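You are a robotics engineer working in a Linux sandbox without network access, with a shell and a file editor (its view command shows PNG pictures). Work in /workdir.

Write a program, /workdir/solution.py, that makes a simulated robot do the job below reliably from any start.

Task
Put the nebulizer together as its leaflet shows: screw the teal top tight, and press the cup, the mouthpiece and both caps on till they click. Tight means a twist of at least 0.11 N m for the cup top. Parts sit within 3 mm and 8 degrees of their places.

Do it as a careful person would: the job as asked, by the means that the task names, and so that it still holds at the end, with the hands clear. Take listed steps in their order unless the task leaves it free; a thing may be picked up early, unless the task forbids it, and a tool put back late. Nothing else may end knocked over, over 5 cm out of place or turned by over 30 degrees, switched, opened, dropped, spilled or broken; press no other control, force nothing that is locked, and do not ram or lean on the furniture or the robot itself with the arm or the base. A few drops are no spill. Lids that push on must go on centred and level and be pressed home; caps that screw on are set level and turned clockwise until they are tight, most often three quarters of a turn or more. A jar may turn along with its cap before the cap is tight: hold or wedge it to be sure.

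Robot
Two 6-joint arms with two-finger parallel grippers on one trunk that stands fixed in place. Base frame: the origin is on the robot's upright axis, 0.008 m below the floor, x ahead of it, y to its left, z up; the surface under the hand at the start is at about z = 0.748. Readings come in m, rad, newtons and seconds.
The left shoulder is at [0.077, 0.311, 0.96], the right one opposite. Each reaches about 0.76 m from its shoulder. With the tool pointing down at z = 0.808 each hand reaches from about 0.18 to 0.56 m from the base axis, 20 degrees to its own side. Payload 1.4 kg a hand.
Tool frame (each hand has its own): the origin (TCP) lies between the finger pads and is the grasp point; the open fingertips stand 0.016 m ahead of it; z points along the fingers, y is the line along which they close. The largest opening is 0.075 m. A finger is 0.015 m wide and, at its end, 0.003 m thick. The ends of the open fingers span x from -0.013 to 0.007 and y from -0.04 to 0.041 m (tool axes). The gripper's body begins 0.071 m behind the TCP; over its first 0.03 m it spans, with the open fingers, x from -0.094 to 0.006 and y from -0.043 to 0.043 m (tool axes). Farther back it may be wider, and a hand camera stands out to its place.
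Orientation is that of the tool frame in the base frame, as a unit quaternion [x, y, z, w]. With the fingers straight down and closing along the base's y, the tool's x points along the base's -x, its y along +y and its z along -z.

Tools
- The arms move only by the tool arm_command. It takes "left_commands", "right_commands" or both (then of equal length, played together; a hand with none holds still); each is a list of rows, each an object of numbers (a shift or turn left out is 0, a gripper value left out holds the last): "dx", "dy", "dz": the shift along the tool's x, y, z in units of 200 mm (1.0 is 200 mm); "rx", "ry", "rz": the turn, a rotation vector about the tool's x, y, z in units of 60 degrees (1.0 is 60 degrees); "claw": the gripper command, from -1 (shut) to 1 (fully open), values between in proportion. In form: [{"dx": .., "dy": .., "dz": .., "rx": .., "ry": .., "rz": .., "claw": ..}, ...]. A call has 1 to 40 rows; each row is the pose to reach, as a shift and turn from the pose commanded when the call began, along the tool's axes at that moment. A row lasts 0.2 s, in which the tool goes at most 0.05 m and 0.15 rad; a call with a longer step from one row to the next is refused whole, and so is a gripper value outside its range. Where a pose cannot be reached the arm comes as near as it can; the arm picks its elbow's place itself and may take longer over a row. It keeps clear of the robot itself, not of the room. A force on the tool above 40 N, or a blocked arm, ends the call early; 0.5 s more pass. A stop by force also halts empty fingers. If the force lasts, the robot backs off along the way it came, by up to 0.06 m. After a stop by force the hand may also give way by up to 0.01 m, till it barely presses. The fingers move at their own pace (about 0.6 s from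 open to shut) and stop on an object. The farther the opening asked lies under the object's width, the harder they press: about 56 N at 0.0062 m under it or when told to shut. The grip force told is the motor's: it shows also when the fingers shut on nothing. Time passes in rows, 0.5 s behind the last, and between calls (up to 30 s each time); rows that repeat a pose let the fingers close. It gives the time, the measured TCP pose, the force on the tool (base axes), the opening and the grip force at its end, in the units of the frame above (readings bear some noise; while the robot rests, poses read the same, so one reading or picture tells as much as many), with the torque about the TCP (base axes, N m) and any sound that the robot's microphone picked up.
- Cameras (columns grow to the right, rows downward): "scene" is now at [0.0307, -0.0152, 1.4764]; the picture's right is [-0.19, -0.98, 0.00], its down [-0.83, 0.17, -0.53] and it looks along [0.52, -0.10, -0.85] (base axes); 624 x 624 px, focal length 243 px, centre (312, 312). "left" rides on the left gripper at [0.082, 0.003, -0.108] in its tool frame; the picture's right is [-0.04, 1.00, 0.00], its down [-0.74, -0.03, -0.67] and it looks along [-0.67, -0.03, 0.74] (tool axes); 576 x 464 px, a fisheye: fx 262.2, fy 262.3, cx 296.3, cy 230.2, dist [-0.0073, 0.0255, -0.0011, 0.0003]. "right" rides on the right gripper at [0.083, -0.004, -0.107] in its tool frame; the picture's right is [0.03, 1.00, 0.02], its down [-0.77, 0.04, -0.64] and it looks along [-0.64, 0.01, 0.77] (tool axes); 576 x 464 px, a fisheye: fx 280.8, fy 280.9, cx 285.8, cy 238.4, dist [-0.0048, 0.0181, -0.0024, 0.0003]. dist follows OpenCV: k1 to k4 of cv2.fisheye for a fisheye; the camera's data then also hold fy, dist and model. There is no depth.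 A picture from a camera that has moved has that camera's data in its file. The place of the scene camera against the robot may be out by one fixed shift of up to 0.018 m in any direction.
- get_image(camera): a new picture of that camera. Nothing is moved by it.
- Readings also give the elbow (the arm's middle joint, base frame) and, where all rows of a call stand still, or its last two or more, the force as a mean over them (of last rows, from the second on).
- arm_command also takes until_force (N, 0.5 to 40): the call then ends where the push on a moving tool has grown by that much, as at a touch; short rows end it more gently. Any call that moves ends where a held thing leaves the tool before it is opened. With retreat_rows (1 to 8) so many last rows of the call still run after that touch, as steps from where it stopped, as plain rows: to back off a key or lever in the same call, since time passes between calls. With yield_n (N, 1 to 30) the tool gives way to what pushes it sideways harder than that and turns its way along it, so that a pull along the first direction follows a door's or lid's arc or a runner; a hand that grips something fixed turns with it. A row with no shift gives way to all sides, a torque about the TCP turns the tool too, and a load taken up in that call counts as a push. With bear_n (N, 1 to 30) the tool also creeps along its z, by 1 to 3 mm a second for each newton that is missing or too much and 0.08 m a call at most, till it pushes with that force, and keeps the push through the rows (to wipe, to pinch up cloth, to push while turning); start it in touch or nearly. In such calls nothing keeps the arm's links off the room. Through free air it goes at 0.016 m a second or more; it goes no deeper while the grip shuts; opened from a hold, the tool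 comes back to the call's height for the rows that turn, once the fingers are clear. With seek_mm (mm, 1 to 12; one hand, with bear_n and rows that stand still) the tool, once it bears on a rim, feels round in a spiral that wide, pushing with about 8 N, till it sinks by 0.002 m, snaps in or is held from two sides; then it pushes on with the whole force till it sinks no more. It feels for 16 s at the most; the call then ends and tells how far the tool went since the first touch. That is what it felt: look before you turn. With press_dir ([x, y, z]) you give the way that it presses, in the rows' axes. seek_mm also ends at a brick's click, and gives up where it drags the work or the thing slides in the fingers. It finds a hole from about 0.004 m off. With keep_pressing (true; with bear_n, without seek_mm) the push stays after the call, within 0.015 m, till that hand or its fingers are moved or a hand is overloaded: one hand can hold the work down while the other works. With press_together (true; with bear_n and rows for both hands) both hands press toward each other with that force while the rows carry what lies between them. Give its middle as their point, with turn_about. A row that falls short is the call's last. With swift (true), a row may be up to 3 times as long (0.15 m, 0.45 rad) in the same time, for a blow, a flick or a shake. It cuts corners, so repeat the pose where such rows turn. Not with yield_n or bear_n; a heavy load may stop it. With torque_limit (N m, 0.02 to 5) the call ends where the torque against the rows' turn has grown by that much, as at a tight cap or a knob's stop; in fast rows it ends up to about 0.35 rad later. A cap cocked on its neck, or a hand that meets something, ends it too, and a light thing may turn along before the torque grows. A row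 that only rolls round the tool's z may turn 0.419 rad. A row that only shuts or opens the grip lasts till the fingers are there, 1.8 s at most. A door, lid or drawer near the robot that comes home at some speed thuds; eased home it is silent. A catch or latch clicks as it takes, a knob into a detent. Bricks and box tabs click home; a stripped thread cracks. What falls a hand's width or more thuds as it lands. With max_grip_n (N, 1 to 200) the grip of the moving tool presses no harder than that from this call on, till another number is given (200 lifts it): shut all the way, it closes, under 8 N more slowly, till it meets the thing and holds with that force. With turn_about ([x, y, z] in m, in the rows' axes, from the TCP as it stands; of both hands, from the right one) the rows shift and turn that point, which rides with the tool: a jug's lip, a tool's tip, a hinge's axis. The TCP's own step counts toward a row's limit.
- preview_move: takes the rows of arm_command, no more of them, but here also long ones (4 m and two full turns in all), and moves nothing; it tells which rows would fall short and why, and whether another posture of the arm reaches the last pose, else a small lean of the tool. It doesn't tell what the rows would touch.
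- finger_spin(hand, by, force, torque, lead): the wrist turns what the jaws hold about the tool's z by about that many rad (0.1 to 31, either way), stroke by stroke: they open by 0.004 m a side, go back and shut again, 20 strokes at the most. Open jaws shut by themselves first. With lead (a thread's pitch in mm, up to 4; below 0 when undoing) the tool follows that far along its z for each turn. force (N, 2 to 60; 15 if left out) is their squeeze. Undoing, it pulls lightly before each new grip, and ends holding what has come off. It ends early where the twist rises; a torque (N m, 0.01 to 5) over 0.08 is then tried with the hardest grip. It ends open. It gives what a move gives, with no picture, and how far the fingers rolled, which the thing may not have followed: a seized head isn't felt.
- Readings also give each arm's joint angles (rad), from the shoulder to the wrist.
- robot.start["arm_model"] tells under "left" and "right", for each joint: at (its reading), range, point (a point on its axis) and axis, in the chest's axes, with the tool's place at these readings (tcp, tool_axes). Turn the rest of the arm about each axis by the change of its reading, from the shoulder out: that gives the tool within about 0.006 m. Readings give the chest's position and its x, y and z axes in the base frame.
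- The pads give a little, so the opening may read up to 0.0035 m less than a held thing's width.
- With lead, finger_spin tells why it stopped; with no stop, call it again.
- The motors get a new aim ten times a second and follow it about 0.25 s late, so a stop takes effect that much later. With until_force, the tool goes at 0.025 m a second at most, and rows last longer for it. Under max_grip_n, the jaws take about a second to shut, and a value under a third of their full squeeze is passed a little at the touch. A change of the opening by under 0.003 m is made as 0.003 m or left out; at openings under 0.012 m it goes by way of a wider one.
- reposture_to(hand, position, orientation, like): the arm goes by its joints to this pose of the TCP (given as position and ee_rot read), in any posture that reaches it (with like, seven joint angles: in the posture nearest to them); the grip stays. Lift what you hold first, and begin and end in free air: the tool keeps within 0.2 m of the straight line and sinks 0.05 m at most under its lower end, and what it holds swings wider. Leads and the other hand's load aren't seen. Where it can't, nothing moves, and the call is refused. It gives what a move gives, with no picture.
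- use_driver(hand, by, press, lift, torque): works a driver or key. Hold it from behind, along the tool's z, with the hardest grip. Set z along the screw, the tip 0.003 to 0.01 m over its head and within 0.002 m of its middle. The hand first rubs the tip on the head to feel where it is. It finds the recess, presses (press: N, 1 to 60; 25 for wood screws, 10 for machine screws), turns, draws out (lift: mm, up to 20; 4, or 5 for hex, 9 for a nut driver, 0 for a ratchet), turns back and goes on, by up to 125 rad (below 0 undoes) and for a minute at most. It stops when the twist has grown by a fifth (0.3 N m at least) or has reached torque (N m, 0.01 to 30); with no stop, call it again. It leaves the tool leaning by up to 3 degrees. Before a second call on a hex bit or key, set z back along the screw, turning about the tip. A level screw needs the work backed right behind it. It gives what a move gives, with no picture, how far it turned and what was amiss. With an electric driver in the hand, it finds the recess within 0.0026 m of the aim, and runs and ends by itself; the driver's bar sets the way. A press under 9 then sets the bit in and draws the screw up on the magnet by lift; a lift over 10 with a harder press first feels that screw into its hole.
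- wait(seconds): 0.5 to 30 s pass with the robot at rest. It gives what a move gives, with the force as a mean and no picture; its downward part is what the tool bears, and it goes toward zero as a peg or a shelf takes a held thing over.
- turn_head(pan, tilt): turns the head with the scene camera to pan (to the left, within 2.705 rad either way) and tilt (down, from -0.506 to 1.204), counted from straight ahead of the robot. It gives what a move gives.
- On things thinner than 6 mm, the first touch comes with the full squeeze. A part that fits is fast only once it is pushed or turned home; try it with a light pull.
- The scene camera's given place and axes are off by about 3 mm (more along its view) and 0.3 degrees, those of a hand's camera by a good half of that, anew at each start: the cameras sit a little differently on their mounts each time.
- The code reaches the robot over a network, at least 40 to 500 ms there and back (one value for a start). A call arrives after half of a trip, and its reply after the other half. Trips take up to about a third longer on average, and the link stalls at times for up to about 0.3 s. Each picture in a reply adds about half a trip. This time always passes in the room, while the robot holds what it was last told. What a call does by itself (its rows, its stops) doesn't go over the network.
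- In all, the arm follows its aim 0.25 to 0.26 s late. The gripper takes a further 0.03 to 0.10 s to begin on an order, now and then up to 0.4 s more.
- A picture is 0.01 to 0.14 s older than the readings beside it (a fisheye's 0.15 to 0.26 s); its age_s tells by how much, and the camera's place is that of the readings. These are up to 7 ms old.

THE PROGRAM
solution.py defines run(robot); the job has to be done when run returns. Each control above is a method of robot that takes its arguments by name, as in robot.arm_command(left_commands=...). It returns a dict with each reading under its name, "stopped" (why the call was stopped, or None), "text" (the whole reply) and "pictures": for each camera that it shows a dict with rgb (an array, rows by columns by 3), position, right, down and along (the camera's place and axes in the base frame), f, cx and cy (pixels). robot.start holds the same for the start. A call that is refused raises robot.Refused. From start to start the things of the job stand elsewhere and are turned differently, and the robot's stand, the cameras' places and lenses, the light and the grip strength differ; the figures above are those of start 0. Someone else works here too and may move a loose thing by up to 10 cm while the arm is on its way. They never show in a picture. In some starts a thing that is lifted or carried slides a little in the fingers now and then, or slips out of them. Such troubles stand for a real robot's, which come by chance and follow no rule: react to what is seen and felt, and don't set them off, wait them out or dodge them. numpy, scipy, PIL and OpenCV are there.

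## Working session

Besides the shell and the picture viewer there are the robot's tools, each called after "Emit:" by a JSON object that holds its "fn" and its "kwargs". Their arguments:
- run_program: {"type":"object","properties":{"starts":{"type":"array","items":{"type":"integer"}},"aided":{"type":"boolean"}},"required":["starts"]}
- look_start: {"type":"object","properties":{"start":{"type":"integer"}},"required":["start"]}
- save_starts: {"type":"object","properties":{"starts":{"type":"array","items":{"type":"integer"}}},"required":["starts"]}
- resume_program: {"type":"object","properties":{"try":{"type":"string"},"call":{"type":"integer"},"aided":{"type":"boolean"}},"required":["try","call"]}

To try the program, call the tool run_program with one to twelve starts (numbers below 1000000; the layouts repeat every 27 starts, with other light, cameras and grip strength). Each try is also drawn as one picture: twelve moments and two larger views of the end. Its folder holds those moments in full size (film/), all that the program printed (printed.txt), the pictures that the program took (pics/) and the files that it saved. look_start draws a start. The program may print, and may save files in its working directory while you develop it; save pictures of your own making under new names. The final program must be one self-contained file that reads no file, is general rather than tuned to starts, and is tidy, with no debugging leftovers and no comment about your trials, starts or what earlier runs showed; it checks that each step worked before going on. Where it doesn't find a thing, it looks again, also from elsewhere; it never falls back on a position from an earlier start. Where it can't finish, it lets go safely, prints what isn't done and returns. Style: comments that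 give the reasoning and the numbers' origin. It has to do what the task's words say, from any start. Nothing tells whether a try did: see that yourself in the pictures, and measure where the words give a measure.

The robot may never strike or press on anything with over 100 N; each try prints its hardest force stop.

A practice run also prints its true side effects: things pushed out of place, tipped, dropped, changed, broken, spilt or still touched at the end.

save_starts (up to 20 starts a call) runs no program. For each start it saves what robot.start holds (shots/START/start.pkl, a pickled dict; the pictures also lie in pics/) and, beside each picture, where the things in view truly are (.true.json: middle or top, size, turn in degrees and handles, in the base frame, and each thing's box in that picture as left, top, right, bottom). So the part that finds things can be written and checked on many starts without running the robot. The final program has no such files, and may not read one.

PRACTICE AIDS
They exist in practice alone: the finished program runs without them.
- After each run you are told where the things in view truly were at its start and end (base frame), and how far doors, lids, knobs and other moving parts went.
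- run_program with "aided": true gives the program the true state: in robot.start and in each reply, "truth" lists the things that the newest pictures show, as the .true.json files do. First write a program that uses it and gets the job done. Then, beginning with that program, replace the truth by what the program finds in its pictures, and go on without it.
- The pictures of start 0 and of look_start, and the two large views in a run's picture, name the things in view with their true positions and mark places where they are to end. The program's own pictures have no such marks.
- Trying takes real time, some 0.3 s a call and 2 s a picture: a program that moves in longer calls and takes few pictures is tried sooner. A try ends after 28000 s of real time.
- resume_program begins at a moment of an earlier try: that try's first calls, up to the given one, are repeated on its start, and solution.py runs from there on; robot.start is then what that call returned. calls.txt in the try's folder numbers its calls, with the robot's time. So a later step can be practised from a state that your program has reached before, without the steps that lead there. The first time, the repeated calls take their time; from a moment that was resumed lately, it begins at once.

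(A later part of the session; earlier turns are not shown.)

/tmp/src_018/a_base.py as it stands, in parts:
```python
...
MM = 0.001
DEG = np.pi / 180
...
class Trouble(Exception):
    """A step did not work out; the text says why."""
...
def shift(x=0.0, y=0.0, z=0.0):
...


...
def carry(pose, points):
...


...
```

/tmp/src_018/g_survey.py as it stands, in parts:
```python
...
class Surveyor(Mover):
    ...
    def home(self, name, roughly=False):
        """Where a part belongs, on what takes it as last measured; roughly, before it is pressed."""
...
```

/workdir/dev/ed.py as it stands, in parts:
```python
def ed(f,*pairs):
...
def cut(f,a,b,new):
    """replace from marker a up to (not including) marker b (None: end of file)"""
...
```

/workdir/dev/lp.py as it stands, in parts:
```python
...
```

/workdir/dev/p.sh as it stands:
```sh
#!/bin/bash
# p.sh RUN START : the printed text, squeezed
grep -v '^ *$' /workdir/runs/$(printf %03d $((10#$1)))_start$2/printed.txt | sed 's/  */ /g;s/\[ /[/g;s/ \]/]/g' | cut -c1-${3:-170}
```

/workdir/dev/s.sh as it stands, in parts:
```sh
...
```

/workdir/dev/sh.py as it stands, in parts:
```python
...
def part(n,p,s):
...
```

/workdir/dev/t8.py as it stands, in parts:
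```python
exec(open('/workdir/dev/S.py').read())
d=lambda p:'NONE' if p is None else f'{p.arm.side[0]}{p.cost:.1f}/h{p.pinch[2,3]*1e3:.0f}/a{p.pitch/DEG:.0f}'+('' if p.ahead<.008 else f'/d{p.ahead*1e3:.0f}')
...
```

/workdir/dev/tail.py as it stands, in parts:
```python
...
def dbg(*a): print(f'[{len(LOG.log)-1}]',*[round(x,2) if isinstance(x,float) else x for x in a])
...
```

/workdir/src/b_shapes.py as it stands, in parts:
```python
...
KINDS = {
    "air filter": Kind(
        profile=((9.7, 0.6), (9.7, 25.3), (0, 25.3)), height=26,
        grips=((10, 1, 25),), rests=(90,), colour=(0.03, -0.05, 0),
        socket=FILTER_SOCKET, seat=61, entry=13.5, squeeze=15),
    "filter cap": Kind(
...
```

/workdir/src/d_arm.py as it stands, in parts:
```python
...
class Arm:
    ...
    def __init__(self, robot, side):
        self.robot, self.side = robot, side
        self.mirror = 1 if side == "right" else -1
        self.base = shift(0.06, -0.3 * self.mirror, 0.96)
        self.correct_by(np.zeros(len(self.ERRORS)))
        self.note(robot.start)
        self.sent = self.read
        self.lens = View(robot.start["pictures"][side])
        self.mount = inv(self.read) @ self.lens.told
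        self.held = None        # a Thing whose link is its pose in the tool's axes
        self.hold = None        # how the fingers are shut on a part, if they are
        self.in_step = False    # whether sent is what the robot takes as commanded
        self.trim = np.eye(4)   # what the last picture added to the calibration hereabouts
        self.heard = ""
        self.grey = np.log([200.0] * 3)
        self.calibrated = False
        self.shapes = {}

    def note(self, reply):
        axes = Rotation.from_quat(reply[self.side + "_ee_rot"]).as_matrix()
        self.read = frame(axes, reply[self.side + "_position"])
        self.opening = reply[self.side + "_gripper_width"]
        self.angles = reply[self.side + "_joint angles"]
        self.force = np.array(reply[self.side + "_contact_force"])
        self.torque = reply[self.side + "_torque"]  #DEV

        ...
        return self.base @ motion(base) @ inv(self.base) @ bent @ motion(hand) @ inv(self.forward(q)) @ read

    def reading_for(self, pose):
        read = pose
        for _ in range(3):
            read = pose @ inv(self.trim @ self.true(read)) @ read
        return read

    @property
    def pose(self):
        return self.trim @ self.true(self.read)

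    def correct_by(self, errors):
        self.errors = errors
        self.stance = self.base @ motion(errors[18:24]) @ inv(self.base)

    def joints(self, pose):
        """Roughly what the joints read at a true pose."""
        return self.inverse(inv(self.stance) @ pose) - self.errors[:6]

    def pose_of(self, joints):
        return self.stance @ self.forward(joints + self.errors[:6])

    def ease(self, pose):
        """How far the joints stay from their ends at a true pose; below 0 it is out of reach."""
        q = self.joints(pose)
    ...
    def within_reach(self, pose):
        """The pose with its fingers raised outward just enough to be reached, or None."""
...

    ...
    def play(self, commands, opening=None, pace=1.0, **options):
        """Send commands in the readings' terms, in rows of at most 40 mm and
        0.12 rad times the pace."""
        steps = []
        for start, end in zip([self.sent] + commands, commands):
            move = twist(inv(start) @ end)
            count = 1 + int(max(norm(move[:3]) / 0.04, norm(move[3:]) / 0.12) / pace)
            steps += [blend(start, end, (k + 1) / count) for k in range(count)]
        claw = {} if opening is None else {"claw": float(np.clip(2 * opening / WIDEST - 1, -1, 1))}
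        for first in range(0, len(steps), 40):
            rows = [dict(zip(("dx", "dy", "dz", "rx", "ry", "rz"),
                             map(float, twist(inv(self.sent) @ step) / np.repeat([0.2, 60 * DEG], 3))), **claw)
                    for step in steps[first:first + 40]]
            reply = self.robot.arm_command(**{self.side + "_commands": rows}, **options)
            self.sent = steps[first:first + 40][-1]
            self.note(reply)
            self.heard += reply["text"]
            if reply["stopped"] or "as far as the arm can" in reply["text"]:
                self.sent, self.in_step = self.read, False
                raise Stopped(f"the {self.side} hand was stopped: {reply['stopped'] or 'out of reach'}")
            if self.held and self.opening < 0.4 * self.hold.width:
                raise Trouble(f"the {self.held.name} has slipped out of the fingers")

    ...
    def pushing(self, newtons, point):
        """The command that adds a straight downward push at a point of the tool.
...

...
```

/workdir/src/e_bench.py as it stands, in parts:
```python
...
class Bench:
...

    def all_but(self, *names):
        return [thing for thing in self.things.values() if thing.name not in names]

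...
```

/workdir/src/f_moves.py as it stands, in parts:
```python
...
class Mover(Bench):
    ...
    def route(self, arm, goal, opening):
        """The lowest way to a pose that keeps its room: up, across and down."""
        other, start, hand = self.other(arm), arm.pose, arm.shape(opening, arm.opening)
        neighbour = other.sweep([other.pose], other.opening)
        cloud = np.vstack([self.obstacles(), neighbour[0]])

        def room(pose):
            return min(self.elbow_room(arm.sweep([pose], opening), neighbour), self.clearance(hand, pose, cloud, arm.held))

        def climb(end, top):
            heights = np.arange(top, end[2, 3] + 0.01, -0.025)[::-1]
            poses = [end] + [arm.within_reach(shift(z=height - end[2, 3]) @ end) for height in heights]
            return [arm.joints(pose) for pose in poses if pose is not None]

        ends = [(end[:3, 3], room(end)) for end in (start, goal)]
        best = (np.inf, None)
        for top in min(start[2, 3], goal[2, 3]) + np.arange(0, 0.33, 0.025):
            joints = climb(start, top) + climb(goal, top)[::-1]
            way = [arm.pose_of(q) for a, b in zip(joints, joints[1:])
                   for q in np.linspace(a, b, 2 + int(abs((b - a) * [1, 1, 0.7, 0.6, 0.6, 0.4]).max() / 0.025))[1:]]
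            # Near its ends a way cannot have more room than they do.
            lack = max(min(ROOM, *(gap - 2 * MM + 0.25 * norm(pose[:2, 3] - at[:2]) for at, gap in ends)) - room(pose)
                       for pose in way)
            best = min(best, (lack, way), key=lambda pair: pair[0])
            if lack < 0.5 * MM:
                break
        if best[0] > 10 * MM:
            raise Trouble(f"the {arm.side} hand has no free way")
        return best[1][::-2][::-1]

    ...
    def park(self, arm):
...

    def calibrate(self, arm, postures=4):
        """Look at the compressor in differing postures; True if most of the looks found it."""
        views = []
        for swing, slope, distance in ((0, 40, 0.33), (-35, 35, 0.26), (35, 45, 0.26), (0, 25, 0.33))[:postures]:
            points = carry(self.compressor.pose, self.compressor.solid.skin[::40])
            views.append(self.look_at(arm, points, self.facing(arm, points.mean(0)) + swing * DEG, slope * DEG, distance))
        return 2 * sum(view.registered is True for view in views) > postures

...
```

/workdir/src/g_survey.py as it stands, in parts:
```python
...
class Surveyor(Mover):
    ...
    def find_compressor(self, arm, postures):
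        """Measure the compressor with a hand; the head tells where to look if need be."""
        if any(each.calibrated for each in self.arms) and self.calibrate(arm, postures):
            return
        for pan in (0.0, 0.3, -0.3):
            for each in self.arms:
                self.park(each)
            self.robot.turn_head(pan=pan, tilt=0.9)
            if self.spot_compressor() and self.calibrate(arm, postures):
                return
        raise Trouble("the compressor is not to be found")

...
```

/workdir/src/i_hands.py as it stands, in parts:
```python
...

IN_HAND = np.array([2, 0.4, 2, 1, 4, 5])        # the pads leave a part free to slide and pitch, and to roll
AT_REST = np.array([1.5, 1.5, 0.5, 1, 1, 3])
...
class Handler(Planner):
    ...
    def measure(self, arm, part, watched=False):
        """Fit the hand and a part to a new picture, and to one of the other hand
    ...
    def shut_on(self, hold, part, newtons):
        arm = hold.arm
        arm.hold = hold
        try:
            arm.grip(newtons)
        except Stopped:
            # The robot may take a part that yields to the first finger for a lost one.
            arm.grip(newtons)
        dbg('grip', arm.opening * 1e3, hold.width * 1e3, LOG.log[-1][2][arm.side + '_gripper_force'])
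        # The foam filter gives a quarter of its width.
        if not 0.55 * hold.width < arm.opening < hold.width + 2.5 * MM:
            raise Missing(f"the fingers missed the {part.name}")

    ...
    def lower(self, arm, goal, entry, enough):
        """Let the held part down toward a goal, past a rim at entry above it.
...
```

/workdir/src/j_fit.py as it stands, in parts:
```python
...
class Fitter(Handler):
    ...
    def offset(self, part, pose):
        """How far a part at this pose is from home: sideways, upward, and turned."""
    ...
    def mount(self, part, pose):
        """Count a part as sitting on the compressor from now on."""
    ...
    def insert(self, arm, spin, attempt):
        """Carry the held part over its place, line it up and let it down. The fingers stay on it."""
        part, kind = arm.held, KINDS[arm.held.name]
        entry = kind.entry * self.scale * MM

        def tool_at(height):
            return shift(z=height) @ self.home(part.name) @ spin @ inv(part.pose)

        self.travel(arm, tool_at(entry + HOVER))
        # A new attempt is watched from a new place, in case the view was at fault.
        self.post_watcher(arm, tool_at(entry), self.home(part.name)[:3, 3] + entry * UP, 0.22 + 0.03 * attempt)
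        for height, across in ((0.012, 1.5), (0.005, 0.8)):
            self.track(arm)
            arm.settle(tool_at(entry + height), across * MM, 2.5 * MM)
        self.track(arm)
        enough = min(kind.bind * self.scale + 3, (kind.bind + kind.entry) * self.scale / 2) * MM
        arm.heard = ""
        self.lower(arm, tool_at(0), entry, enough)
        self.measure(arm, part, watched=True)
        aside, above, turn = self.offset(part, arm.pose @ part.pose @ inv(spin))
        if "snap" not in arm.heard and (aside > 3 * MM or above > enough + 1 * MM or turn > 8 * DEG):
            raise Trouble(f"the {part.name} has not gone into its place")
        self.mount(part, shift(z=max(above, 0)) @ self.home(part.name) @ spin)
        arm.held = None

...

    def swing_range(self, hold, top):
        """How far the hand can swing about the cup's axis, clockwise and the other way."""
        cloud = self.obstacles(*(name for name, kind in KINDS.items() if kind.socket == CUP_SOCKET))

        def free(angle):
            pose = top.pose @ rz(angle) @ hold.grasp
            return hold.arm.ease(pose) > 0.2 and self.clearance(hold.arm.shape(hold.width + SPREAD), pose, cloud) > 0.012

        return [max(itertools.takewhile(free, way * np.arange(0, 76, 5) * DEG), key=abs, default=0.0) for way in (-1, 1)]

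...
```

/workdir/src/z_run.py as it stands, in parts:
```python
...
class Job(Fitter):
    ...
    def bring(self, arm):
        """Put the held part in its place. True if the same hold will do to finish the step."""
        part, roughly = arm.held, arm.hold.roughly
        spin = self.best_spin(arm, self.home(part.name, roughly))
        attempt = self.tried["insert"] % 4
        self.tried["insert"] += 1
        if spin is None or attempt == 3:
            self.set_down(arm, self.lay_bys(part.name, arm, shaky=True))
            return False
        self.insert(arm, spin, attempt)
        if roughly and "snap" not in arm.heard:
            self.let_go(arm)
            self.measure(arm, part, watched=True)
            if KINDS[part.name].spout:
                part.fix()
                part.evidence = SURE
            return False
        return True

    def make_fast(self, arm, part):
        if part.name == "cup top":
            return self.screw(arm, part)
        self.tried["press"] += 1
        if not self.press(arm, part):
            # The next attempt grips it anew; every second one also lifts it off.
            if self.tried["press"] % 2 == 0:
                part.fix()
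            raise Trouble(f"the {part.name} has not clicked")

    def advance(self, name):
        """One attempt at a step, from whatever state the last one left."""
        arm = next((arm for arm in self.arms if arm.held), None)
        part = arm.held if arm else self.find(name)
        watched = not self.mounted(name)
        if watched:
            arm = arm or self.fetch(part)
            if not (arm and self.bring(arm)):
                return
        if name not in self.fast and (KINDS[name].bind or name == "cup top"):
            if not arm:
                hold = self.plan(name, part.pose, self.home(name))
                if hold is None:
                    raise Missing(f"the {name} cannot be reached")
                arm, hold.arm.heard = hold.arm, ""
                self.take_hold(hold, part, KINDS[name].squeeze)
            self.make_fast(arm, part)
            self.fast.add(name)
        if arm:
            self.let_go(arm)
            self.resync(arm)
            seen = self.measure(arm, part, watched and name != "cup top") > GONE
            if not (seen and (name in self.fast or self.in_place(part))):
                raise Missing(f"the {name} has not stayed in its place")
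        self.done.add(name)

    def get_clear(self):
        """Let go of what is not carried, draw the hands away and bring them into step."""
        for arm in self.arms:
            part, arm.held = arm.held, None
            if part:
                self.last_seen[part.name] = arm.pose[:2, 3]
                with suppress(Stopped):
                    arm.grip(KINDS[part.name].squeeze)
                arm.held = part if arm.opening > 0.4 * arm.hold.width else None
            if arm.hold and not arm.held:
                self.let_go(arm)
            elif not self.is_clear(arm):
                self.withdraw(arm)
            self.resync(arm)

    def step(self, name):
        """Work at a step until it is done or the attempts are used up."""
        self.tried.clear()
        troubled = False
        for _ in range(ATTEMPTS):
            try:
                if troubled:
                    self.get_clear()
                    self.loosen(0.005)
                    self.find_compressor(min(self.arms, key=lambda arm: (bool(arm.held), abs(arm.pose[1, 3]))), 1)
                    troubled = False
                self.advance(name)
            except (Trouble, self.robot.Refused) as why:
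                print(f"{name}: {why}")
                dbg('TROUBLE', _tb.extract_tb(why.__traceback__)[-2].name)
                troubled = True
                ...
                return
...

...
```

```bash
cd /workdir; cat > /tmp/e4.py <<'EOF'
import sys;sys.path.insert(0,'/workdir/dev')
from ed import *
ed('d_arm.py','''        self.heard = ""
''','','''            self.heard += reply["text"]
''','','''        self.note(robot.start)
''','''        self.clicked = False
        self.note(robot.start)
''','''        self.torque =''','''        self.clicked |= "snap" in reply["text"]
        self.torque =''')
ed('e_bench.py','''    def all_but(self''','''    @property
    def clicked(self):
        """Whether a click has been heard since the last call of listen."""
        return any(arm.clicked for arm in self.arms)

    def listen(self):
        for arm in self.arms:
            arm.clicked = False

    def all_but(self''')
ed('f_moves.py','''"""The lowest way to a pose that keeps its room: up, across and down."""''',
'''"""The lowest way to a pose that keeps its room: up, across and down.
        Where the other arm blocks all of those, it swerves to its own side."""''',
'''        def climb(end, top):
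            heights = np.arange(top, end[2, 3] + 0.01, -0.025)[::-1]
            poses = [end] + [arm.within_reach(shift(z=height - end[2, 3]) @ end) for height in heights]
''','''        def climb(end, top, swerve):
            moves = [shift(z=rise) for rise in np.arange(top - end[2, 3], 0.01, -0.025)[::-1]]
            moves += [shift(0, -arm.mirror * swerve, max(top - end[2, 3], 0))] * (swerve > 0)
            poses = [end] + [arm.within_reach(move @ end) for move in moves]
''','''        for top in min(start[2, 3], goal[2, 3]) + np.arange(0, 0.33, 0.025):
            joints = climb(start, top) + climb(goal, top)[::-1]
''','''        for swerve, top in itertools.product((0, 0.06, 0.14), min(start[2, 3], goal[2, 3]) + np.arange(0, 0.33, 0.025)):
            joints = climb(start, top, swerve) + climb(goal, top, swerve)[::-1]
''','''    def calibrate(self''','''    def park_both(self):
        """Either hand may have to go first to free the other's way."""
        with suppress(Trouble):
            self.park(self.arms[0])
        for arm in reversed(self.arms):
            self.park(arm)

    def calibrate(self''')
ed('g_survey.py','''            for each in self.arms:
                self.park(each)
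''','''            self.park_both()
''')
ed('i_hands.py','[2, 0.4, 2, 1, 4, 5])  ','[2, 0.4, 2, 1, 2.5, 5])')
cut('j_fit.py','        arm.heard = ""\n','    def swing_range','''        self.listen()
        self.lower(arm, tool_at(0), entry, enough)
        above = 0.0
        if not self.clicked:
            # Little of the part shows now. It is the height that tells that it has gone in.
            self.measure(arm, part, watched=True)
            aside, above, turn = self.offset(part, arm.pose @ part.pose @ inv(spin))
            if aside > 5 * MM or above > enough + 1 * MM or turn > 10 * DEG:
                raise Trouble(f"the {part.name} has not gone into its place")
        self.mount(part, shift(z=max(above, 0)) @ self.home(part.name) @ spin)
        arm.held = None

    def press(self, arm, part):
        """Push harder and harder until it clicks. A fit takes up to 25 N, and
        the joints' friction swallows about a sixth of the push."""
        rest = arm.sent
        # Near 30 N the soft arm lags so far that the robot calls it blocked, and relaxes it.
        with suppress(Stopped):
            for _ in range(7):
                if not self.clicked:
                    arm.play([arm.pushing(5, carry(inv(arm.pose), part.pose[:3, 3]))] * 2, pace=0.25)
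                    dbg('p', _ * 5 + 5, (arm.read - rest)[:3, 3] * 1e3, arm.force)
            arm.play([rest], pace=0.5)
        if self.clicked:
            part.link.prior[2, 3] = KINDS[part.name].seat * self.scale * MM

''')
ed('z_run.py','if roughly and "snap" not in arm.heard:','if roughly and not self.clicked:',
'''        if not self.press(arm, part):
''','''        self.press(arm, part)
        if not self.clicked:
''','arm, hold.arm.heard = hold.arm, ""','arm = hold.arm',
'''        self.tried.clear()
''','''        self.tried.clear()
        self.listen()
''','''                    self.get_clear()
                    self.loosen''','''                    self.get_clear()
                    self.park_both()
                    self.loosen''','''        for arm in self.arms:
            self.park(arm)
''','''        self.park_both()
''','min(self.arms, key=lambda arm: (bool(arm.held), abs(arm.pose[1, 3])))','min(self.arms, key=lambda arm: (bool(arm.held), norm((arm.base - self.compressor.pose)[:2, 3])))')
EOF
python /tmp/e4.py; grep -n heard src/*.py; dev/mk.sh
```

```text
src/e_bench.py:37:        """Whether a click has been heard since the last call of listen."""
2120 solution.py
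```

Emit:
{"fn": "run_program", "kwargs": {"starts": [86,65,67,68,70,72,73,74], "aided": true}}

```text
start 86: the program ran to its end; ended at 980 s after 680 calls; force stops 0; side effects: none; picture: runs/020_start86/film.png
truly, at the start (base frame, m): nebulizer compressor middle [0.551, -0.011, 0.771], turned -89.0 degrees; air filter middle [0.44, 0.179, 0.748], turned -72.0 degrees; saline vial middle [0.445, 0.247, 0.76], turned 65.0 degrees; mist baffle middle [0.483, 0.19, 0.758], turned 110.0 degrees; filter cap middle [0.416, 0.277, 0.751], turned 5.0 degrees; medicine cup middle [0.52, -0.179, 0.764], turned -137.0 degrees; cup top middle [0.565, -0.333, 0.752], turned -76.0 degrees; mouthpiece middle [0.586, -0.208, 0.749], turned -177.0 degrees; valve cap middle [0.592, -0.139, 0.744], turned 167.0 degrees; nebulizer filter tray middle [0.461, 0.228, 0.741], turned -72.0 degrees; nebulizer cup tray middle [0.56, -0.212, 0.742], turned -78.0 degrees
truly, at the end (base frame, m): nebulizer compressor middle [0.551, -0.011, 0.771], turned -89.0 degrees; saline vial middle [0.523, 0.042, 0.815], turned 38.0 degrees; mist baffle middle [0.56, -0.057, 0.838], turned 96.0 degrees; filter cap middle [0.575, 0.043, 0.806], turned -24.0 degrees; medicine cup middle [0.56, -0.057, 0.822], turned -111.0 degrees; cup top middle [0.56, -0.057, 0.859], turned 69.0 degrees; mouthpiece middle [0.539, -0.057, 0.889], turned -90.0 degrees; valve cap middle [0.559, -0.057, 0.913], turned 149.0 degrees; nebulizer filter tray middle [0.461, 0.228, 0.741], turned -72.0 degrees; nebulizer cup tray middle [0.599, -0.211, 0.742], turned -51.0 degrees

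start 65: the program ran to its end; ended at 970 s after 614 calls; force stops 0; side effects: none; picture: runs/020_start65/film.png
truly, at the start (base frame, m): nebulizer compressor middle [0.56, -0.032, 0.786], turned -84.0 degrees; air filter middle [0.508, 0.15, 0.762], turned -89.0 degrees; saline vial middle [0.56, 0.217, 0.774], turned -171.0 degrees; mist baffle middle [0.595, 0.128, 0.772], turned -36.0 degrees; filter cap middle [0.512, 0.224, 0.765], turned -63.0 degrees; medicine cup middle [0.472, -0.22, 0.778], turned -87.0 degrees; cup top middle [0.498, -0.392, 0.766], turned 89.0 degrees; mouthpiece middle [0.551, -0.282, 0.774], turned -177.0 degrees; valve cap middle [0.522, -0.207, 0.756], turned -176.0 degrees; nebulizer cup tray middle [0.51, -0.263, 0.755], turned -87.0 degrees; nebulizer filter tray middle [0.545, 0.195, 0.753], turned -89.0 degrees
truly, at the end (base frame, m): nebulizer compressor middle [0.56, -0.032, 0.786], turned -84.0 degrees; saline vial middle [0.524, 0.023, 0.834], turned 167.0 degrees; mist baffle middle [0.573, -0.081, 0.86], turned -52.0 degrees; filter cap middle [0.581, 0.03, 0.825], turned -80.0 degrees; medicine cup middle [0.574, -0.081, 0.842], turned -68.0 degrees; cup top middle [0.574, -0.081, 0.883], turned 65.0 degrees; mouthpiece middle [0.552, -0.082, 0.916], turned -87.0 degrees; valve cap middle [0.574, -0.081, 0.942], turned -172.0 degrees; nebulizer cup tray middle [0.509, -0.263, 0.755], turned -88.0 degrees; nebulizer filter tray middle [0.545, 0.195, 0.753], turned -89.0 degrees

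start 67: the program ran to its end; ended at 1100 s after 637 calls; force stops 0; side effects: none; picture: runs/020_start67/film.png
truly, at the start (base frame, m): nebulizer compressor middle [0.509, 0.035, 0.787], turned -91.0 degrees; air filter middle [0.487, 0.255, 0.763], turned -88.0 degrees; saline vial middle [0.566, 0.304, 0.776], turned -166.0 degrees; mist baffle middle [0.55, 0.266, 0.773], turned -169.0 degrees; filter cap middle [0.51, 0.316, 0.766], turned 115.0 degrees; medicine cup middle [0.462, -0.161, 0.779], turned -65.0 degrees; cup top middle [0.466, -0.315, 0.767], turned 4.0 degrees; mouthpiece middle [0.543, -0.21, 0.775], turned 171.0 degrees; valve cap middle [0.571, -0.125, 0.758], turned -77.0 degrees; nebulizer filter tray middle [0.522, 0.278, 0.755], turned -79.0 degrees; nebulizer cup tray middle [0.509, -0.183, 0.757], turned -99.0 degrees
truly, at the end (base frame, m): nebulizer compressor middle [0.509, 0.035, 0.787], turned -91.0 degrees; saline vial middle [0.482, 0.092, 0.834], turned 164.0 degrees; mist baffle middle [0.516, -0.013, 0.858], turned 146.0 degrees; filter cap middle [0.537, 0.092, 0.825], turned 83.0 degrees; medicine cup middle [0.517, -0.014, 0.841], turned -52.0 degrees; cup top middle [0.517, -0.014, 0.881], turned -114.0 degrees; mouthpiece middle [0.495, -0.015, 0.913], turned -88.0 degrees; valve cap middle [0.517, -0.014, 0.938], turned -53.0 degrees; nebulizer filter tray middle [0.522, 0.278, 0.755], turned -79.0 degrees; nebulizer cup tray middle [0.506, -0.184, 0.757], turned -97.0 degrees

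start 68: the program ran to its end; ended at 847 s after 577 calls; force stops 0; side effects: none; picture: runs/020_start68/film.png
truly, at the start (base frame, m): nebulizer compressor middle [0.518, -0.001, 0.79], turned -87.0 degrees; air filter middle [0.474, 0.184, 0.765], turned 90.0 degrees; saline vial middle [0.513, 0.286, 0.778], turned 83.0 degrees; mist baffle middle [0.517, 0.185, 0.776], turned 30.0 degrees; filter cap middle [0.47, 0.283, 0.768], turned 4.0 degrees; medicine cup middle [0.447, -0.223, 0.782], turned -70.0 degrees; cup top middle [0.509, -0.385, 0.77], turned 167.0 degrees; mouthpiece middle [0.538, -0.257, 0.777], turned -160.0 degrees; valve cap middle [0.522, -0.188, 0.76], turned -155.0 degrees; nebulizer cup tray middle [0.494, -0.252, 0.759], turned -70.0 degrees; nebulizer filter tray middle [0.49, 0.216, 0.757], turned -89.0 degrees
truly, at the end (base frame, m): nebulizer compressor middle [0.518, -0.001, 0.79], turned -87.0 degrees; saline vial middle [0.486, 0.056, 0.836], turned 59.0 degrees; mist baffle middle [0.527, -0.049, 0.861], turned 0.0 degrees; filter cap middle [0.542, 0.058, 0.827], turned -11.0 degrees; medicine cup middle [0.528, -0.049, 0.843], turned -54.0 degrees; cup top middle [0.528, -0.049, 0.883], turned -161.0 degrees; mouthpiece middle [0.507, -0.05, 0.915], turned -87.0 degrees; valve cap middle [0.528, -0.049, 0.941], turned -153.0 degrees; nebulizer cup tray middle [0.49, -0.251, 0.759], turned -71.0 degrees; nebulizer filter tray middle [0.49, 0.218, 0.757], turned -89.0 degrees

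start 70: the program ran to its end; ended at 886 s after 588 calls; force stops 0; side effects: none; picture: runs/020_start70/film.png
truly, at the start (base frame, m): nebulizer compressor middle [0.519, 0.067, 0.79], turned -85.0 degrees; air filter middle [0.448, 0.258, 0.764], turned -87.0 degrees; saline vial middle [0.503, 0.347, 0.777], turned 20.0 degrees; mist baffle middle [0.488, 0.281, 0.775], turned 157.0 degrees; filter cap middle [0.426, 0.367, 0.767], turned -158.0 degrees; medicine cup middle [0.459, -0.104, 0.781], turned -48.0 degrees; cup top middle [0.454, -0.171, 0.773], turned -180.0 degrees; mouthpiece middle [0.536, -0.172, 0.777], turned 180.0 degrees; valve cap middle [0.533, -0.083, 0.759], turned 103.0 degrees; nebulizer filter tray middle [0.485, 0.305, 0.755], turned -87.0 degrees; nebulizer cup tray middle [0.495, -0.15, 0.757], turned -90.0 degrees
truly, at the end (base frame, m): nebulizer compressor middle [0.519, 0.067, 0.79], turned -86.0 degrees; saline vial middle [0.484, 0.124, 0.839], turned -6.0 degrees; mist baffle middle [0.531, 0.015, 0.865], turned 133.0 degrees; filter cap middle [0.542, 0.129, 0.829], turned 175.0 degrees; medicine cup middle [0.531, 0.016, 0.846], turned -26.0 degrees; cup top middle [0.531, 0.016, 0.889], turned 156.0 degrees; mouthpiece middle [0.509, 0.015, 0.923], turned -89.0 degrees; valve cap middle [0.531, 0.016, 0.95], turned 117.0 degrees; nebulizer filter tray middle [0.484, 0.305, 0.755], turned -87.0 degrees; nebulizer cup tray middle [0.492, -0.15, 0.757], turned -91.0 degrees

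start 72: the program ran to its end; ended at 889 s after 643 calls; force stops 0; side effects: none; picture: runs/020_start72/film.png
truly, at the start (base frame, m): nebulizer compressor middle [0.525, -0.048, 0.783], turned -81.0 degrees; air filter middle [0.473, 0.193, 0.761], turned -12.0 degrees; saline vial middle [0.459, 0.309, 0.768], turned 127.0 degrees; mist baffle middle [0.524, 0.164, 0.77], turned -154.0 degrees; filter cap middle [0.443, 0.263, 0.764], turned 69.0 degrees; medicine cup middle [0.471, -0.216, 0.776], turned -86.0 degrees; cup top middle [0.468, -0.373, 0.764], turned -98.0 degrees; mouthpiece middle [0.541, -0.268, 0.772], turned -176.0 degrees; valve cap middle [0.546, -0.205, 0.756], turned -96.0 degrees; nebulizer filter tray middle [0.489, 0.215, 0.753], turned -88.0 degrees; nebulizer cup tray middle [0.505, -0.252, 0.755], turned -86.0 degrees
truly, at the end (base frame, m): nebulizer compressor middle [0.526, -0.048, 0.783], turned -81.0 degrees; saline vial middle [0.492, -0.001, 0.825], turned 88.0 degrees; mist baffle middle [0.54, -0.09, 0.847], turned 167.0 degrees; filter cap middle [0.541, 0.007, 0.816], turned 31.0 degrees; medicine cup middle [0.54, -0.091, 0.831], turned -77.0 degrees; cup top middle [0.54, -0.091, 0.867], turned -166.0 degrees; mouthpiece middle [0.521, -0.093, 0.896], turned -81.0 degrees; valve cap middle [0.54, -0.09, 0.919], turned -72.0 degrees; nebulizer cup tray middle [0.503, -0.253, 0.755], turned -84.0 degrees; nebulizer filter tray middle [0.488, 0.215, 0.753], turned -88.0 degrees

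start 73: the program ran to its end; ended at 799 s after 559 calls; force stops 0; side effects: none; picture: runs/020_start73/film.png
truly, at the start (base frame, m): nebulizer compressor middle [0.533, 0.002, 0.772], turned -110.0 degrees; air filter middle [0.471, 0.214, 0.748], turned 148.0 degrees; saline vial middle [0.52, 0.228, 0.76], turned 150.0 degrees; mist baffle middle [0.557, 0.203, 0.758], turned -80.0 degrees; filter cap middle [0.477, 0.308, 0.751], turned -92.0 degrees; medicine cup middle [0.452, -0.189, 0.765], turned -41.0 degrees; cup top middle [0.45, -0.256, 0.756], turned 153.0 degrees; mouthpiece middle [0.503, -0.272, 0.76], turned 163.0 degrees; valve cap middle [0.539, -0.208, 0.743], turned 161.0 degrees; nebulizer cup tray middle [0.473, -0.241, 0.742], turned -107.0 degrees; nebulizer filter tray middle [0.505, 0.244, 0.74], turned -86.0 degrees
truly, at the end (base frame, m): nebulizer compressor middle [0.533, 0.002, 0.772], turned -110.0 degrees; saline vial middle [0.526, 0.065, 0.819], turned 130.0 degrees; mist baffle middle [0.523, -0.047, 0.843], turned -99.0 degrees; filter cap middle [0.578, 0.046, 0.81], turned -130.0 degrees; medicine cup middle [0.524, -0.047, 0.826], turned -26.0 degrees; cup top middle [0.524, -0.047, 0.866], turned -107.0 degrees; mouthpiece middle [0.504, -0.039, 0.898], turned -111.0 degrees; valve cap middle [0.524, -0.047, 0.923], turned 168.0 degrees; nebulizer cup tray middle [0.47, -0.241, 0.742], turned -108.0 degrees; nebulizer filter tray middle [0.501, 0.245, 0.74], turned -87.0 degrees

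start 74: the program ran to its end; ended at 888 s after 594 calls; force stops 0; side effects: none; picture: runs/020_start74/film.png
truly, at the start (base frame, m): nebulizer compressor middle [0.54, 0.021, 0.769], turned -107.0 degrees; air filter middle [0.551, 0.237, 0.747], turned 70.0 degrees; saline vial middle [0.615, 0.342, 0.758], turned -150.0 degrees; mist baffle middle [0.606, 0.259, 0.756], turned -132.0 degrees; filter cap middle [0.561, 0.305, 0.75], turned -126.0 degrees; medicine cup middle [0.451, -0.122, 0.762], turned -104.0 degrees; cup top middle [0.425, -0.294, 0.751], turned 63.0 degrees; mouthpiece middle [0.502, -0.195, 0.758], turned 166.0 degrees; valve cap middle [0.514, -0.115, 0.742], turned 64.0 degrees; nebulizer cup tray middle [0.472, -0.168, 0.741], turned -104.0 degrees
truly, at the end (base frame, m): nebulizer compressor middle [0.54, 0.021, 0.769], turned -107.0 degrees; saline vial middle [0.531, 0.077, 0.811], turned 164.0 degrees; mist baffle middle [0.534, -0.025, 0.834], turned -177.0 degrees; filter cap middle [0.578, 0.063, 0.803], turned -156.0 degrees; medicine cup middle [0.534, -0.024, 0.818], turned -106.0 degrees; cup top middle [0.534, -0.024, 0.854], turned -59.0 degrees; mouthpiece middle [0.516, -0.019, 0.883], turned -105.0 degrees; valve cap middle [0.534, -0.024, 0.906], turned 105.0 degrees; nebulizer cup tray middle [0.465, -0.169, 0.741], turned -104.0 degrees; nebulizer filter tray middle [0.576, 0.285, 0.739], turned -104.0 degrees; folded blue pajama top middle [0.671, -0.495, 0.762], turned -103.0 degrees
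```

```bash
cd /workdir; dev/s.sh 20 | cut -c1-200
```

```text
=== 65 4 snaps; END calls 615 pics 133 cpu 112
  turned -758.63 stops  -14.0/-0.09 -3.15/-0.14 w 21.1 | z 61.0 60.9 60.4 65.0 87.1 110.9 138.3y-3 179.9 ev 0.28
=== 67 4 snaps; END calls 638 pics 141 cpu 144
  turned -874.09 stops  -72.88/-0.11 -2.92/-0.11 w 20.3 | z 61.2 61.1 60.9 64.7 86.3 110.8 138.0y3 179.4 ev 0.19
=== 68 4 snaps; END calls 578 pics 132 cpu 123
  turned -738.05 stops  -19.84/-0.04 -2.55/-0.13 w 20.6 | z 60.8 60.7 60.5 64.3 86.7 110.1 137.2y0 179.4 ev 0.35
=== 70 4 snaps; END calls 589 pics 132 cpu 125
  turned -761.56 stops  -9.74/-0.11 -2.1/-0.17 w 21.5 | z 60.9 60.6 60.9 64.3 86.9 111.0 138.4y-3 180.4 ev 0.22
=== 72 4 snaps; END calls 644 pics 137 cpu 124
  turned -814.23 stops  -37.9/-0.1 -2.62/-0.11 w 18.1 | z 60.2 60.5 61.2 64.6 86.9 110.4 137.6y0 179.4 ev 0.31
=== 73 4 snaps; END calls 560 pics 131 cpu 116
  turned -646.05 stops  -73.51/-0.1 -2.1/-0.17 w 20.7 | z 60.0 60.9 60.7 64.5 86.1 110.5 137.6y-1 179.0 ev 0.17
=== 74 4 snaps; END calls 595 pics 133 cpu 105
 !450 stopped in row 2 (right hand): the held thing left the tool
  turned -872.08 stops  -83.61/-0.12 -10.9/-0.05 w 18.3 | z 61.1 61.4 61.0 65.5 87.7 111.2 138.3y2 180.0 ev 0.28
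=== 86 4 snaps; END calls 681 pics 149 cpu 403
[446] detour 9.78
  turned -609.52 stops  -3.58/-0.17 -2.49/-0.13 w 19.1 | z 60.8 60.9 61.2 65.5 87.1 111.0 138.1y-1 180.1 ev 0.36
```

```bash
cd /workdir; dev/p.sh 20 74 190 | awk -F'[][!]' '$2+0>=436 && $2+0<=462'; dev/p.sh 20 86 190 | awk -F'[][!]' '$2+0>=440' | grep -v ' p '| head -40; cat dev/q3.py
```

```text
[437] grip 18.3 19.55 24.8
[438] stroke 54.72 -104.1 False T [-0.04, 0.01, 0.03] F [-3.6 -3.1 0.] w 18.1
[439] opened [-1.03 0.06 -3.57 -0.78 0.04 -0.2]
[440] swung [-2.67 1.37 -2.78 0.28 0.17 -0.08]
[441] ms [0.5 0.53 0.81] [-0.2 -0.1 0.] [-0.1 -0. 0. -0.1 -0.1 0.] E -0.4 0.1 112.5 t1 y135 T 0.0 -0.3 113.3 t0 y-114
[443] grip 18.6 19.55 24.7
[444] stroke 54.64 -103.92 False T [0.04, 0.01, 0.01] F [-3.3 -3.3 -0.6] w 18.5
[445] opened [-0.75 0.38 -3.11 -0.82 0.16 -0.28]
[446] swung [-2.92 1.26 -2.89 0.34 0.08 -0.22]
[447] ms [0.51 0.53 0.81] [-0.1 0. -0.2] [-0. -0.1 0. 0.2 0.2 0.] E -0.4 -0.0 111.6 t1 y135 T 0.0 -0.3 112.2 t0 y141
 !450 stopped in row 2 (right hand): the held thing left the tool; the commanded pose is now the measured one ['stopped in row 2 (right hand): the held thing left the tool; the commanded pos
[451] grip 18.1 19.55 24.4
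 !452 stopped in row 23 (right hand): the torque grew by the amount asked; the commanded pose is now the measured one ['stopped in row 23 (right hand): the torque grew by the amount asked; t
[452] stroke 55.19 -83.61 True T [0.08, 0.04, -0.12] F [2. 1.7 2.5] w 18.1
[453] opened [0.1 -0.11 0.17 0.11 -0. -0.03]
[454] swung [-4.04 0.12 -2.69 0.42 -0.31 -0.46]
[455] ms [0.5 0.52 0.79] [0.1 -0. 0.3] [-0. -0. 0.1 -0.1 0.2 0.] E -0.4 -0.0 111.0 t1 y135 T 0.0 -0.3 111.2 t0 y58
[461] grip 18.3 19.55 24.1
 !462 stopped in row 4 (right hand): the torque grew by the amount asked; the commanded pose is now the measured one ['stopped in row 4 (right hand): the torque grew by the amount asked; the
[462] stroke 55.1 -10.9 True T [0.06, 0.09, -0.05] F [-0.1 -0.7 -0.1] w 18.3
[446] ms [0.53 0.67 0.83] [0.3 0. 1.1] [0.1 -0. 0.3 -0.3 0.3 0.] E -0.2 0.2 111.2 t2 y120 T -0.2 0.2 110.8 t0 y158
[446] == mouthpiece ('right', -63, 7, 10.7)
[446] detour 9.78
[449] ms [0.39 0. 0.] [1.7 3.9 -0.5] [-0.2 0. 0.3 -0.5 -0.3 -0.6] E 157.1 23.1 -6.0 t90 y-83 T 157.9 20.3 -7.4 t90 y-87
[457] ms [0.36 0. 0.] [-1.2 0.1 -0.6] [-0.3 0.1 0.1 -0.4 0.3 -0.4] E 157.1 22.8 -5.9 t90 y-169 T 157.9 20.3 -7.4 t90 y-87
[459] grip 25.1 26.98 53.7
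[487] lowered 20 rubs 0 stalled 7.42 [-0.12 0.02 -5.61] T 48.9 -220.7 -10.5 t90 y-52
[502] find mouthpiece 0.46 [330.29 -101.75 761.84] 0.0
[502] == mouthpiece ('right', -56, 7, 6.9)
[505] ms [0.5 0.6 0.66] [0.6 -2.2 -0.7] [0.6 -0.8 0.1 0. -0.5 0.1] E 47.7 -220.9 -10.2 t89 y80 T 49.0 -221.0 -11.5 t90 y38
[513] ms [0.34 0.32 0.59] [0.1 -0.1 -0.1] [-0.1 0.1 0.1 -0.1 0.3 -0.] E 47.6 -221.0 -10.1 t89 y87 T 49.0 -221.0 -11.5 t90 y38
[514] grip 26.0 26.95 54.8
[525] ms [0.43 0.3 0.09 0.83] [2.7 -0.7 1.] [0.1 -0.8 -1.3] [0.1 0.1 0.6 0. 0.2 -0.1] E -4.5 -21.5 193.8 t1 y0 T -3.7 -22.6 194.2 t1 y2
[529] ms [0.37 0.34 0.09 0.83] [0.4 0.3 -0.4] [0. 0.2 -0.4] [-0.1 -0. -0.2 -0. -0. 0.] E 0.4 -20.2 167.8 t1 y-0 T 0.5 -20.6 168.3 t1 y1
[533] ms [0.38 0.34 0.09 0.84] [-0.6 0.1 -0.1] [0.1 0.3 -0.4] [0. -0.1 -0.1 -0.1 -0.1 0.] E 0.3 -19.8 159.4 t0 y-0 T 0.5 -20.6 160.0 t0 y1
[541] lowered 8 rubs 0 stalled 13.21 [-0.06 -0.68 -8.03] T 0.5 -20.6 148.5 t2 y1
[543] ms [0.41 0.29 0.09 0.83] [2. 0. -1.3] [0.7 -0.1 0.6] [0.1 0. 0.2 0. -0. 0.] E 0.4 -20.1 149.5 t2 y0 T 0.5 -20.6 148.5 t2 y1
[553] ms [0.46 0.31 0.08 0.83] [-1.7 -1.7 2.] [0. 0.5 1.4] [0.3 -0.2 -0.2 -0.3 1.9 0.1] E -0.3 -20.5 149.2 t2 y0 T 0.5 -20.6 148.5 t2 y1
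[553] == mouthpiece ('right', 42, 37, 4.5)
[557] ms [0.34 0.35 0.77] [-0. 0. 1.2] [-0.5 -0.6 0.2 -0.1 0.6 1.] E 0.3 -21.0 149.5 t2 y1 T 0.5 -20.6 148.5 t2 y1
[564] ms [0.35 0.4 0.79] [-0.4 -0.1 -0.1] [-0. 0.2 0.1 -0.3 -0.2 0.3] E 0.1 -21.0 149.6 t2 y1 T 0.5 -20.6 148.5 t2 y1
[565] grip 26.2 26.95 54.0
[576] ms [0.21 0.38 0.06 0.81] [0.3 -0.5 0.2] [1.6 1.2 -0.5] [-0.3 -0.1 -0.4 0.2 -1.5 1.9] E 1.3 -19.6 185.5 t1 y2 T 1.6 -19.6 185.9 t2 y1
[582] ms [0.21 0.25 0.06 0.8] [-0.7 -0.1 -0.4] [-0.4 0.4 -0.2] [0.3 0.1 0. 0.4 0.6 -1.5] E -1.0 -21.3 167.6 t1 y-1 T -0.5 -21.6 167.2 t1 y-1
[586] ms [0.27 0.28 0.06 0.8] [0.1 0.3 -0.4] [-0.4 0.3 0.1] [0.3 -0.1 -0.1 0.1 0.1 -0.1] E -1.2 -20.6 158.0 t1 y-1 T -0.5 -20.6 157.9 t1 y-1
[593] lowered 7 rubs 0 stalled 7.36 [-0.88 -0.11 -8.61] T -0.5 -20.6 147.5 t1 y-1
[595] ms [0.24 0.37 0.06 0.81] [-0.3 0.1 -0.4] [0.1 -0.2 0.1] [-0.3 -0. 0.1 -0. -0.1 -1.9] E -1.3 -20.5 147.8 t1 y-3 T -0.5 -20.6 147.5 t1 y-1
 !598 None ['heard: snap']
[609] ms [0.33 0.37 0.06 0.79] [0.2 -0.4 1.6] [0.6 0.4 0.8] [-0.1 -0.1 0. -0. -0.3 -1.4] E -0.4 -20.9 138.5 t0 y-1 T -0.5 -20.6 138.1 t0 y-1
[609] == valve cap ('right', 49, 19, 6.8)
[613] ms [0.56 0.79 0.67] [-1.4 0.3 0.3] [-4.1 0.1 0.1 0.3 -1.1 -0.7] E 85.3 27.3 3.4 t2 y88 T 85.5 26.8 4.5 t0 y-103
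[618] ms [0.18 0.71 0.58] [-0.5 -1.1 -0.8] [0.3 0.3 1.1 -0. -0.7 -0.7] E 85.0 27.6 4.5 t2 y88 T 85.5 26.8 4.5 t0 y-103
[627] grip 27.1 27.91 54.3
[638] ms [0.21 0.34 0.06 0.71] [0.2 -0.5 1.4] [0.7 1.4 0.4] [3.7 0.1 2.7 -0.8 3.9 0.] E -0.5 3.3 216.2 t5 y76 T -0.1 3.3 216.4 t4 y-121
[645] ms [0.2 0.3 0.06 0.75] [-0.8 -0. -0.] [0.2 0.3 -0.2] [0.2 0.1 -0.1 -0.8 0.8 0.] E 0.7 0.3 202.4 t1 y74 T 0.9 0.2 202.9 t3 y-123
[650] slide 0.3 0.3 [0.03 0.02 -0.02 0.06 0.09 0.]
[650] ms [0.19 0.4 0.06 0.73] [-0.3 0.4 -0.2] [-0. 0.1 -0.3] [0.1 0.1 -0. -0.2 -0. 0.] E -0.7 -0.3 196.5 t1 y75 T -1.2 -0.8 196.7 t4 y-122
[658] lowered 8 rubs 0 stalled 0.56 [0.04 -0.49 -1.15] T -0.1 0.2 182.2 t4 y-122
[660] slide 0.26 0.26 [-0. 0.01 0. -0. -0.05 -0.]
[660] ms [0.13 0.4 0.06 0.72] [-0.2 -0.3 -0.1] [-0.2 -0.1 -0.6] [-0.3 0.1 -0.2 -0.2 -1. 0.] E -0.4 0.2 180.8 t2 y75 T -0.1 0.2 182.2 t4 y-122
# q3.py run lo hi : calls with readings and truth of the compressor
import sys,pickle,numpy as np
from scipy.spatial.transform import Rotation as R
np.set_printoptions(precision=3,suppress=True,linewidth=200)
log=pickle.load(open(f'/workdir/runs/{sys.argv[1]}/log.pkl','rb'))
for i in range(int(sys.argv[2]),int(sys.argv[3])+1):
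    n,k,r=log[i]
    if n=='get_image': print(i,k,[(t['name'],t['centre'],t['yaw'],t['tilt']) for t in r.get('truth',[]) if any(w in t['name'] for w in (sys.argv[4:] or ['compressor']))]);continue
    s='left' if 'left_commands' in k or k.get('hand')=='left' else 'right';rows=k.get(s+'_commands',[])
    print(i,round(r['t'],1),s,len(rows),np.array(r[s+'_position']),'w',r[s+'_gripper_width'],r[s+'_gripper_force'],'F',r[s+'_contact_force'],'claw',rows and rows[-1].get('claw') and round((rows[-1].get('claw')+1)*37.5,1),{a:b for a,b in k.items() if 'commands' not in a and n=='arm_command'} or '',(r['stopped'] or '')[:70])
```

```bash
cd /workdir; python dev/q3.py 020_start86 449 470 'cup tray' | cut -c1-150; python dev/q3.py 020_start86 471 680 'cup tray' | grep 'cup tray' | awk '{k=$7$8$9$10; if(k!=l)print; l=k}' | cut -c1-130;  python dev/q3.py 020_start86 613 636 'cup tray' | cut -c1-150; python dev/lp.py 3 1 - 20:86:457,613,618
```

```text
449 {'camera': 'right'} [('nebulizer cup tray', [0.557, -0.213, 0.742], -77.0, 0)]
450 690.0 right 2 [ 0.602 -0.22   0.795] w 0.043 0.0 F [3.3, 0.5, -0.1] claw None  
451 690.8 right 1 [ 0.601 -0.221  0.789] w 0.043 0.0 F [-5.6, 0.0, 1.5] claw None  
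452 691.8 right 2 [ 0.601 -0.221  0.782] w 0.043 0.1 F [0.4, 0.2, 0.0] claw None  
453 692.6 right 1 [ 0.599 -0.221  0.776] w 0.043 0.0 F [-1.2, 0.6, 1.0] claw None  
454 693.5 right 1 [ 0.601 -0.221  0.777] w 0.043 0.1 F [-0.5, -0.2, 0.6] claw None  
455 694.3 right 1 [ 0.602 -0.221  0.77 ] w 0.043 0.0 F [-1.2, -1.1, 0.7] claw None  
456 695.1 right 1 [ 0.602 -0.22   0.769] w 0.043 0.1 F [-0.5, 0.0, 1.0] claw None  
457 {'camera': 'right'} [('nebulizer cup tray', [0.557, -0.213, 0.742], -77.0, 0)]
458 696.3 right 1 [ 0.601 -0.22   0.768] w 0.043 0.0 F [-0.5, -0.4, 1.2] claw None  
459 698.1 right 5 [ 0.601 -0.22   0.768] w 0.0251 53.7 F [-0.9, 0.2, 0.7] claw 0.0 {'max_grip_n': 200.0} 
460 699.0 right 1 [ 0.6   -0.22   0.768] w 0.0251 54.1 F [-1.2, -0.2, 0.6] claw None  
461 699.8 right 1 [ 0.6   -0.22   0.769] w 0.0251 53.9 F [-1.6, -0.2, -0.1] claw None  
462 700.6 right 1 [ 0.597 -0.221  0.769] w 0.0251 53.9 F [3.2, 0.0, -0.9] claw None  
463 701.4 right 1 [ 0.597 -0.219  0.773] w 0.0253 53.9 F [4.3, -0.8, -1.8] claw None  
464 702.5 right 2 [ 0.601 -0.22   0.782] w 0.0253 53.6 F [4.7, -0.3, -1.4] claw None  
465 703.5 right 2 [ 0.6   -0.22   0.792] w 0.0253 53.9 F [-1.3, -0.3, -1.3] claw None  
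466 704.5 right 2 [ 0.602 -0.22   0.808] w 0.0253 54.3 F [1.7, 0.9, -1.5] claw None  
467 712.0 right 33 [ 0.353 -0.07   0.791] w 0.0253 54.0 F [0.1, 0.0, 1.1] claw None  
468 712.9 right 1 [ 0.351 -0.07   0.789] w 0.0253 54.1 F [0.3, 1.4, 0.9] claw None  
469 713.7 right 1 [ 0.348 -0.071  0.786] w 0.0253 53.8 F [-3.0, -1.2, 1.2] claw None  
470 714.5 right 1 [ 0.347 -0.071  0.784] w 0.0253 53.3 F [-3.8, -2.6, 1.4] claw None  
498 {'camera': 'right'} [('nebulizer cup tray', [0.557, -0.213, 0.742], -77.0, 0)]
636 {'camera': 'left'} [('nebulizer cup tray', [0.599, -0.211, 0.742], -51.0, 0)]
613 {'camera': 'right'} [('nebulizer cup tray', [0.557, -0.213, 0.742], -77.0, 0)]
614 902.5 right 3 [ 0.582 -0.139  0.789] w 0.0439 0.1 F [-0.1, -0.4, 1.0] claw None  
615 903.5 right 2 [ 0.58  -0.139  0.782] w 0.0439 0.1 F [-0.4, 1.0, 1.1] claw None  
616 904.6 right 1 [ 0.58  -0.139  0.773] w 0.0439 0.0 F [0.8, 1.2, 1.2] claw None  
617 905.4 right 1 [ 0.58  -0.139  0.771] w 0.0439 0.1 F [-0.4, 0.6, 0.3] claw None  
618 {'camera': 'right'} [('nebulizer cup tray', [0.557, -0.213, 0.742], -77.0, 0)]
619 906.6 right 1 [ 0.579 -0.139  0.769] w 0.0439 0.0 F [-1.6, -1.3, 2.9] claw None  
620 907.4 right 1 [ 0.58  -0.138  0.769] w 0.0439 0.1 F [0.5, -0.8, 0.5] claw None  
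621 908.2 right 1 [ 0.579 -0.137  0.769] w 0.0439 0.1 F [-2.2, -0.5, 1.0] claw None  
622 909.1 right 1 [ 0.579 -0.137  0.769] w 0.0439 0.2 F [-1.8, -1.3, 0.3] claw None  
623 909.9 right 1 [ 0.582 -0.137  0.771] w 0.0439 0.1 F [-0.3, -0.7, 1.7] claw None  
624 910.7 right 1 [ 0.582 -0.137  0.771] w 0.0439 0.0 F [0.6, 0.9, -0.1] claw None  
625 911.5 right 1 [ 0.582 -0.137  0.771] w 0.0439 0.0 F [1.0, 0.9, 0.4] claw None  
626 912.4 right 1 [ 0.578 -0.138  0.769] w 0.0439 0.2 F [0.7, 0.1, -0.6] claw None  
627 914.2 right 5 [ 0.582 -0.137  0.772] w 0.0271 54.3 F [0.3, 0.1, -0.2] claw 0.0 {'max_grip_n': 200.0} 
628 915.0 right 1 [ 0.581 -0.138  0.771] w 0.0271 54.1 F [1.8, 0.3, -0.6] claw None  
629 915.8 right 1 [ 0.578 -0.137  0.772] w 0.0271 53.9 F [2.2, 0.0, -1.1] claw None  
630 916.6 right 1 [ 0.578 -0.138  0.775] w 0.0271 53.9 F [3.1, 0.1, -2.0] claw None  
631 917.5 right 1 [ 0.579 -0.137  0.78 ] w 0.0271 54.3 F [-0.9, -0.2, -1.1] claw None  
632 918.5 right 2 [ 0.582 -0.136  0.791] w 0.0271 53.8 F [0.7, -0.7, -1.3] claw None  
633 919.5 right 2 [ 0.583 -0.136  0.804] w 0.0271 53.8 F [-0.3, 0.0, -1.6] claw None  
634 923.6 right 16 [ 0.552 -0.052  0.976] w 0.0271 54.3 F [0.5, -0.2, -0.8] claw None  
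635 929.4 left 25 [0.532 0.063 0.968] w 0.0745 0.1 F [-2.5, 1.3, 1.2] claw 75.0  
636 {'camera': 'left'} [('nebulizer cup tray', [0.599, -0.211, 0.742], -51.0, 0)]
```

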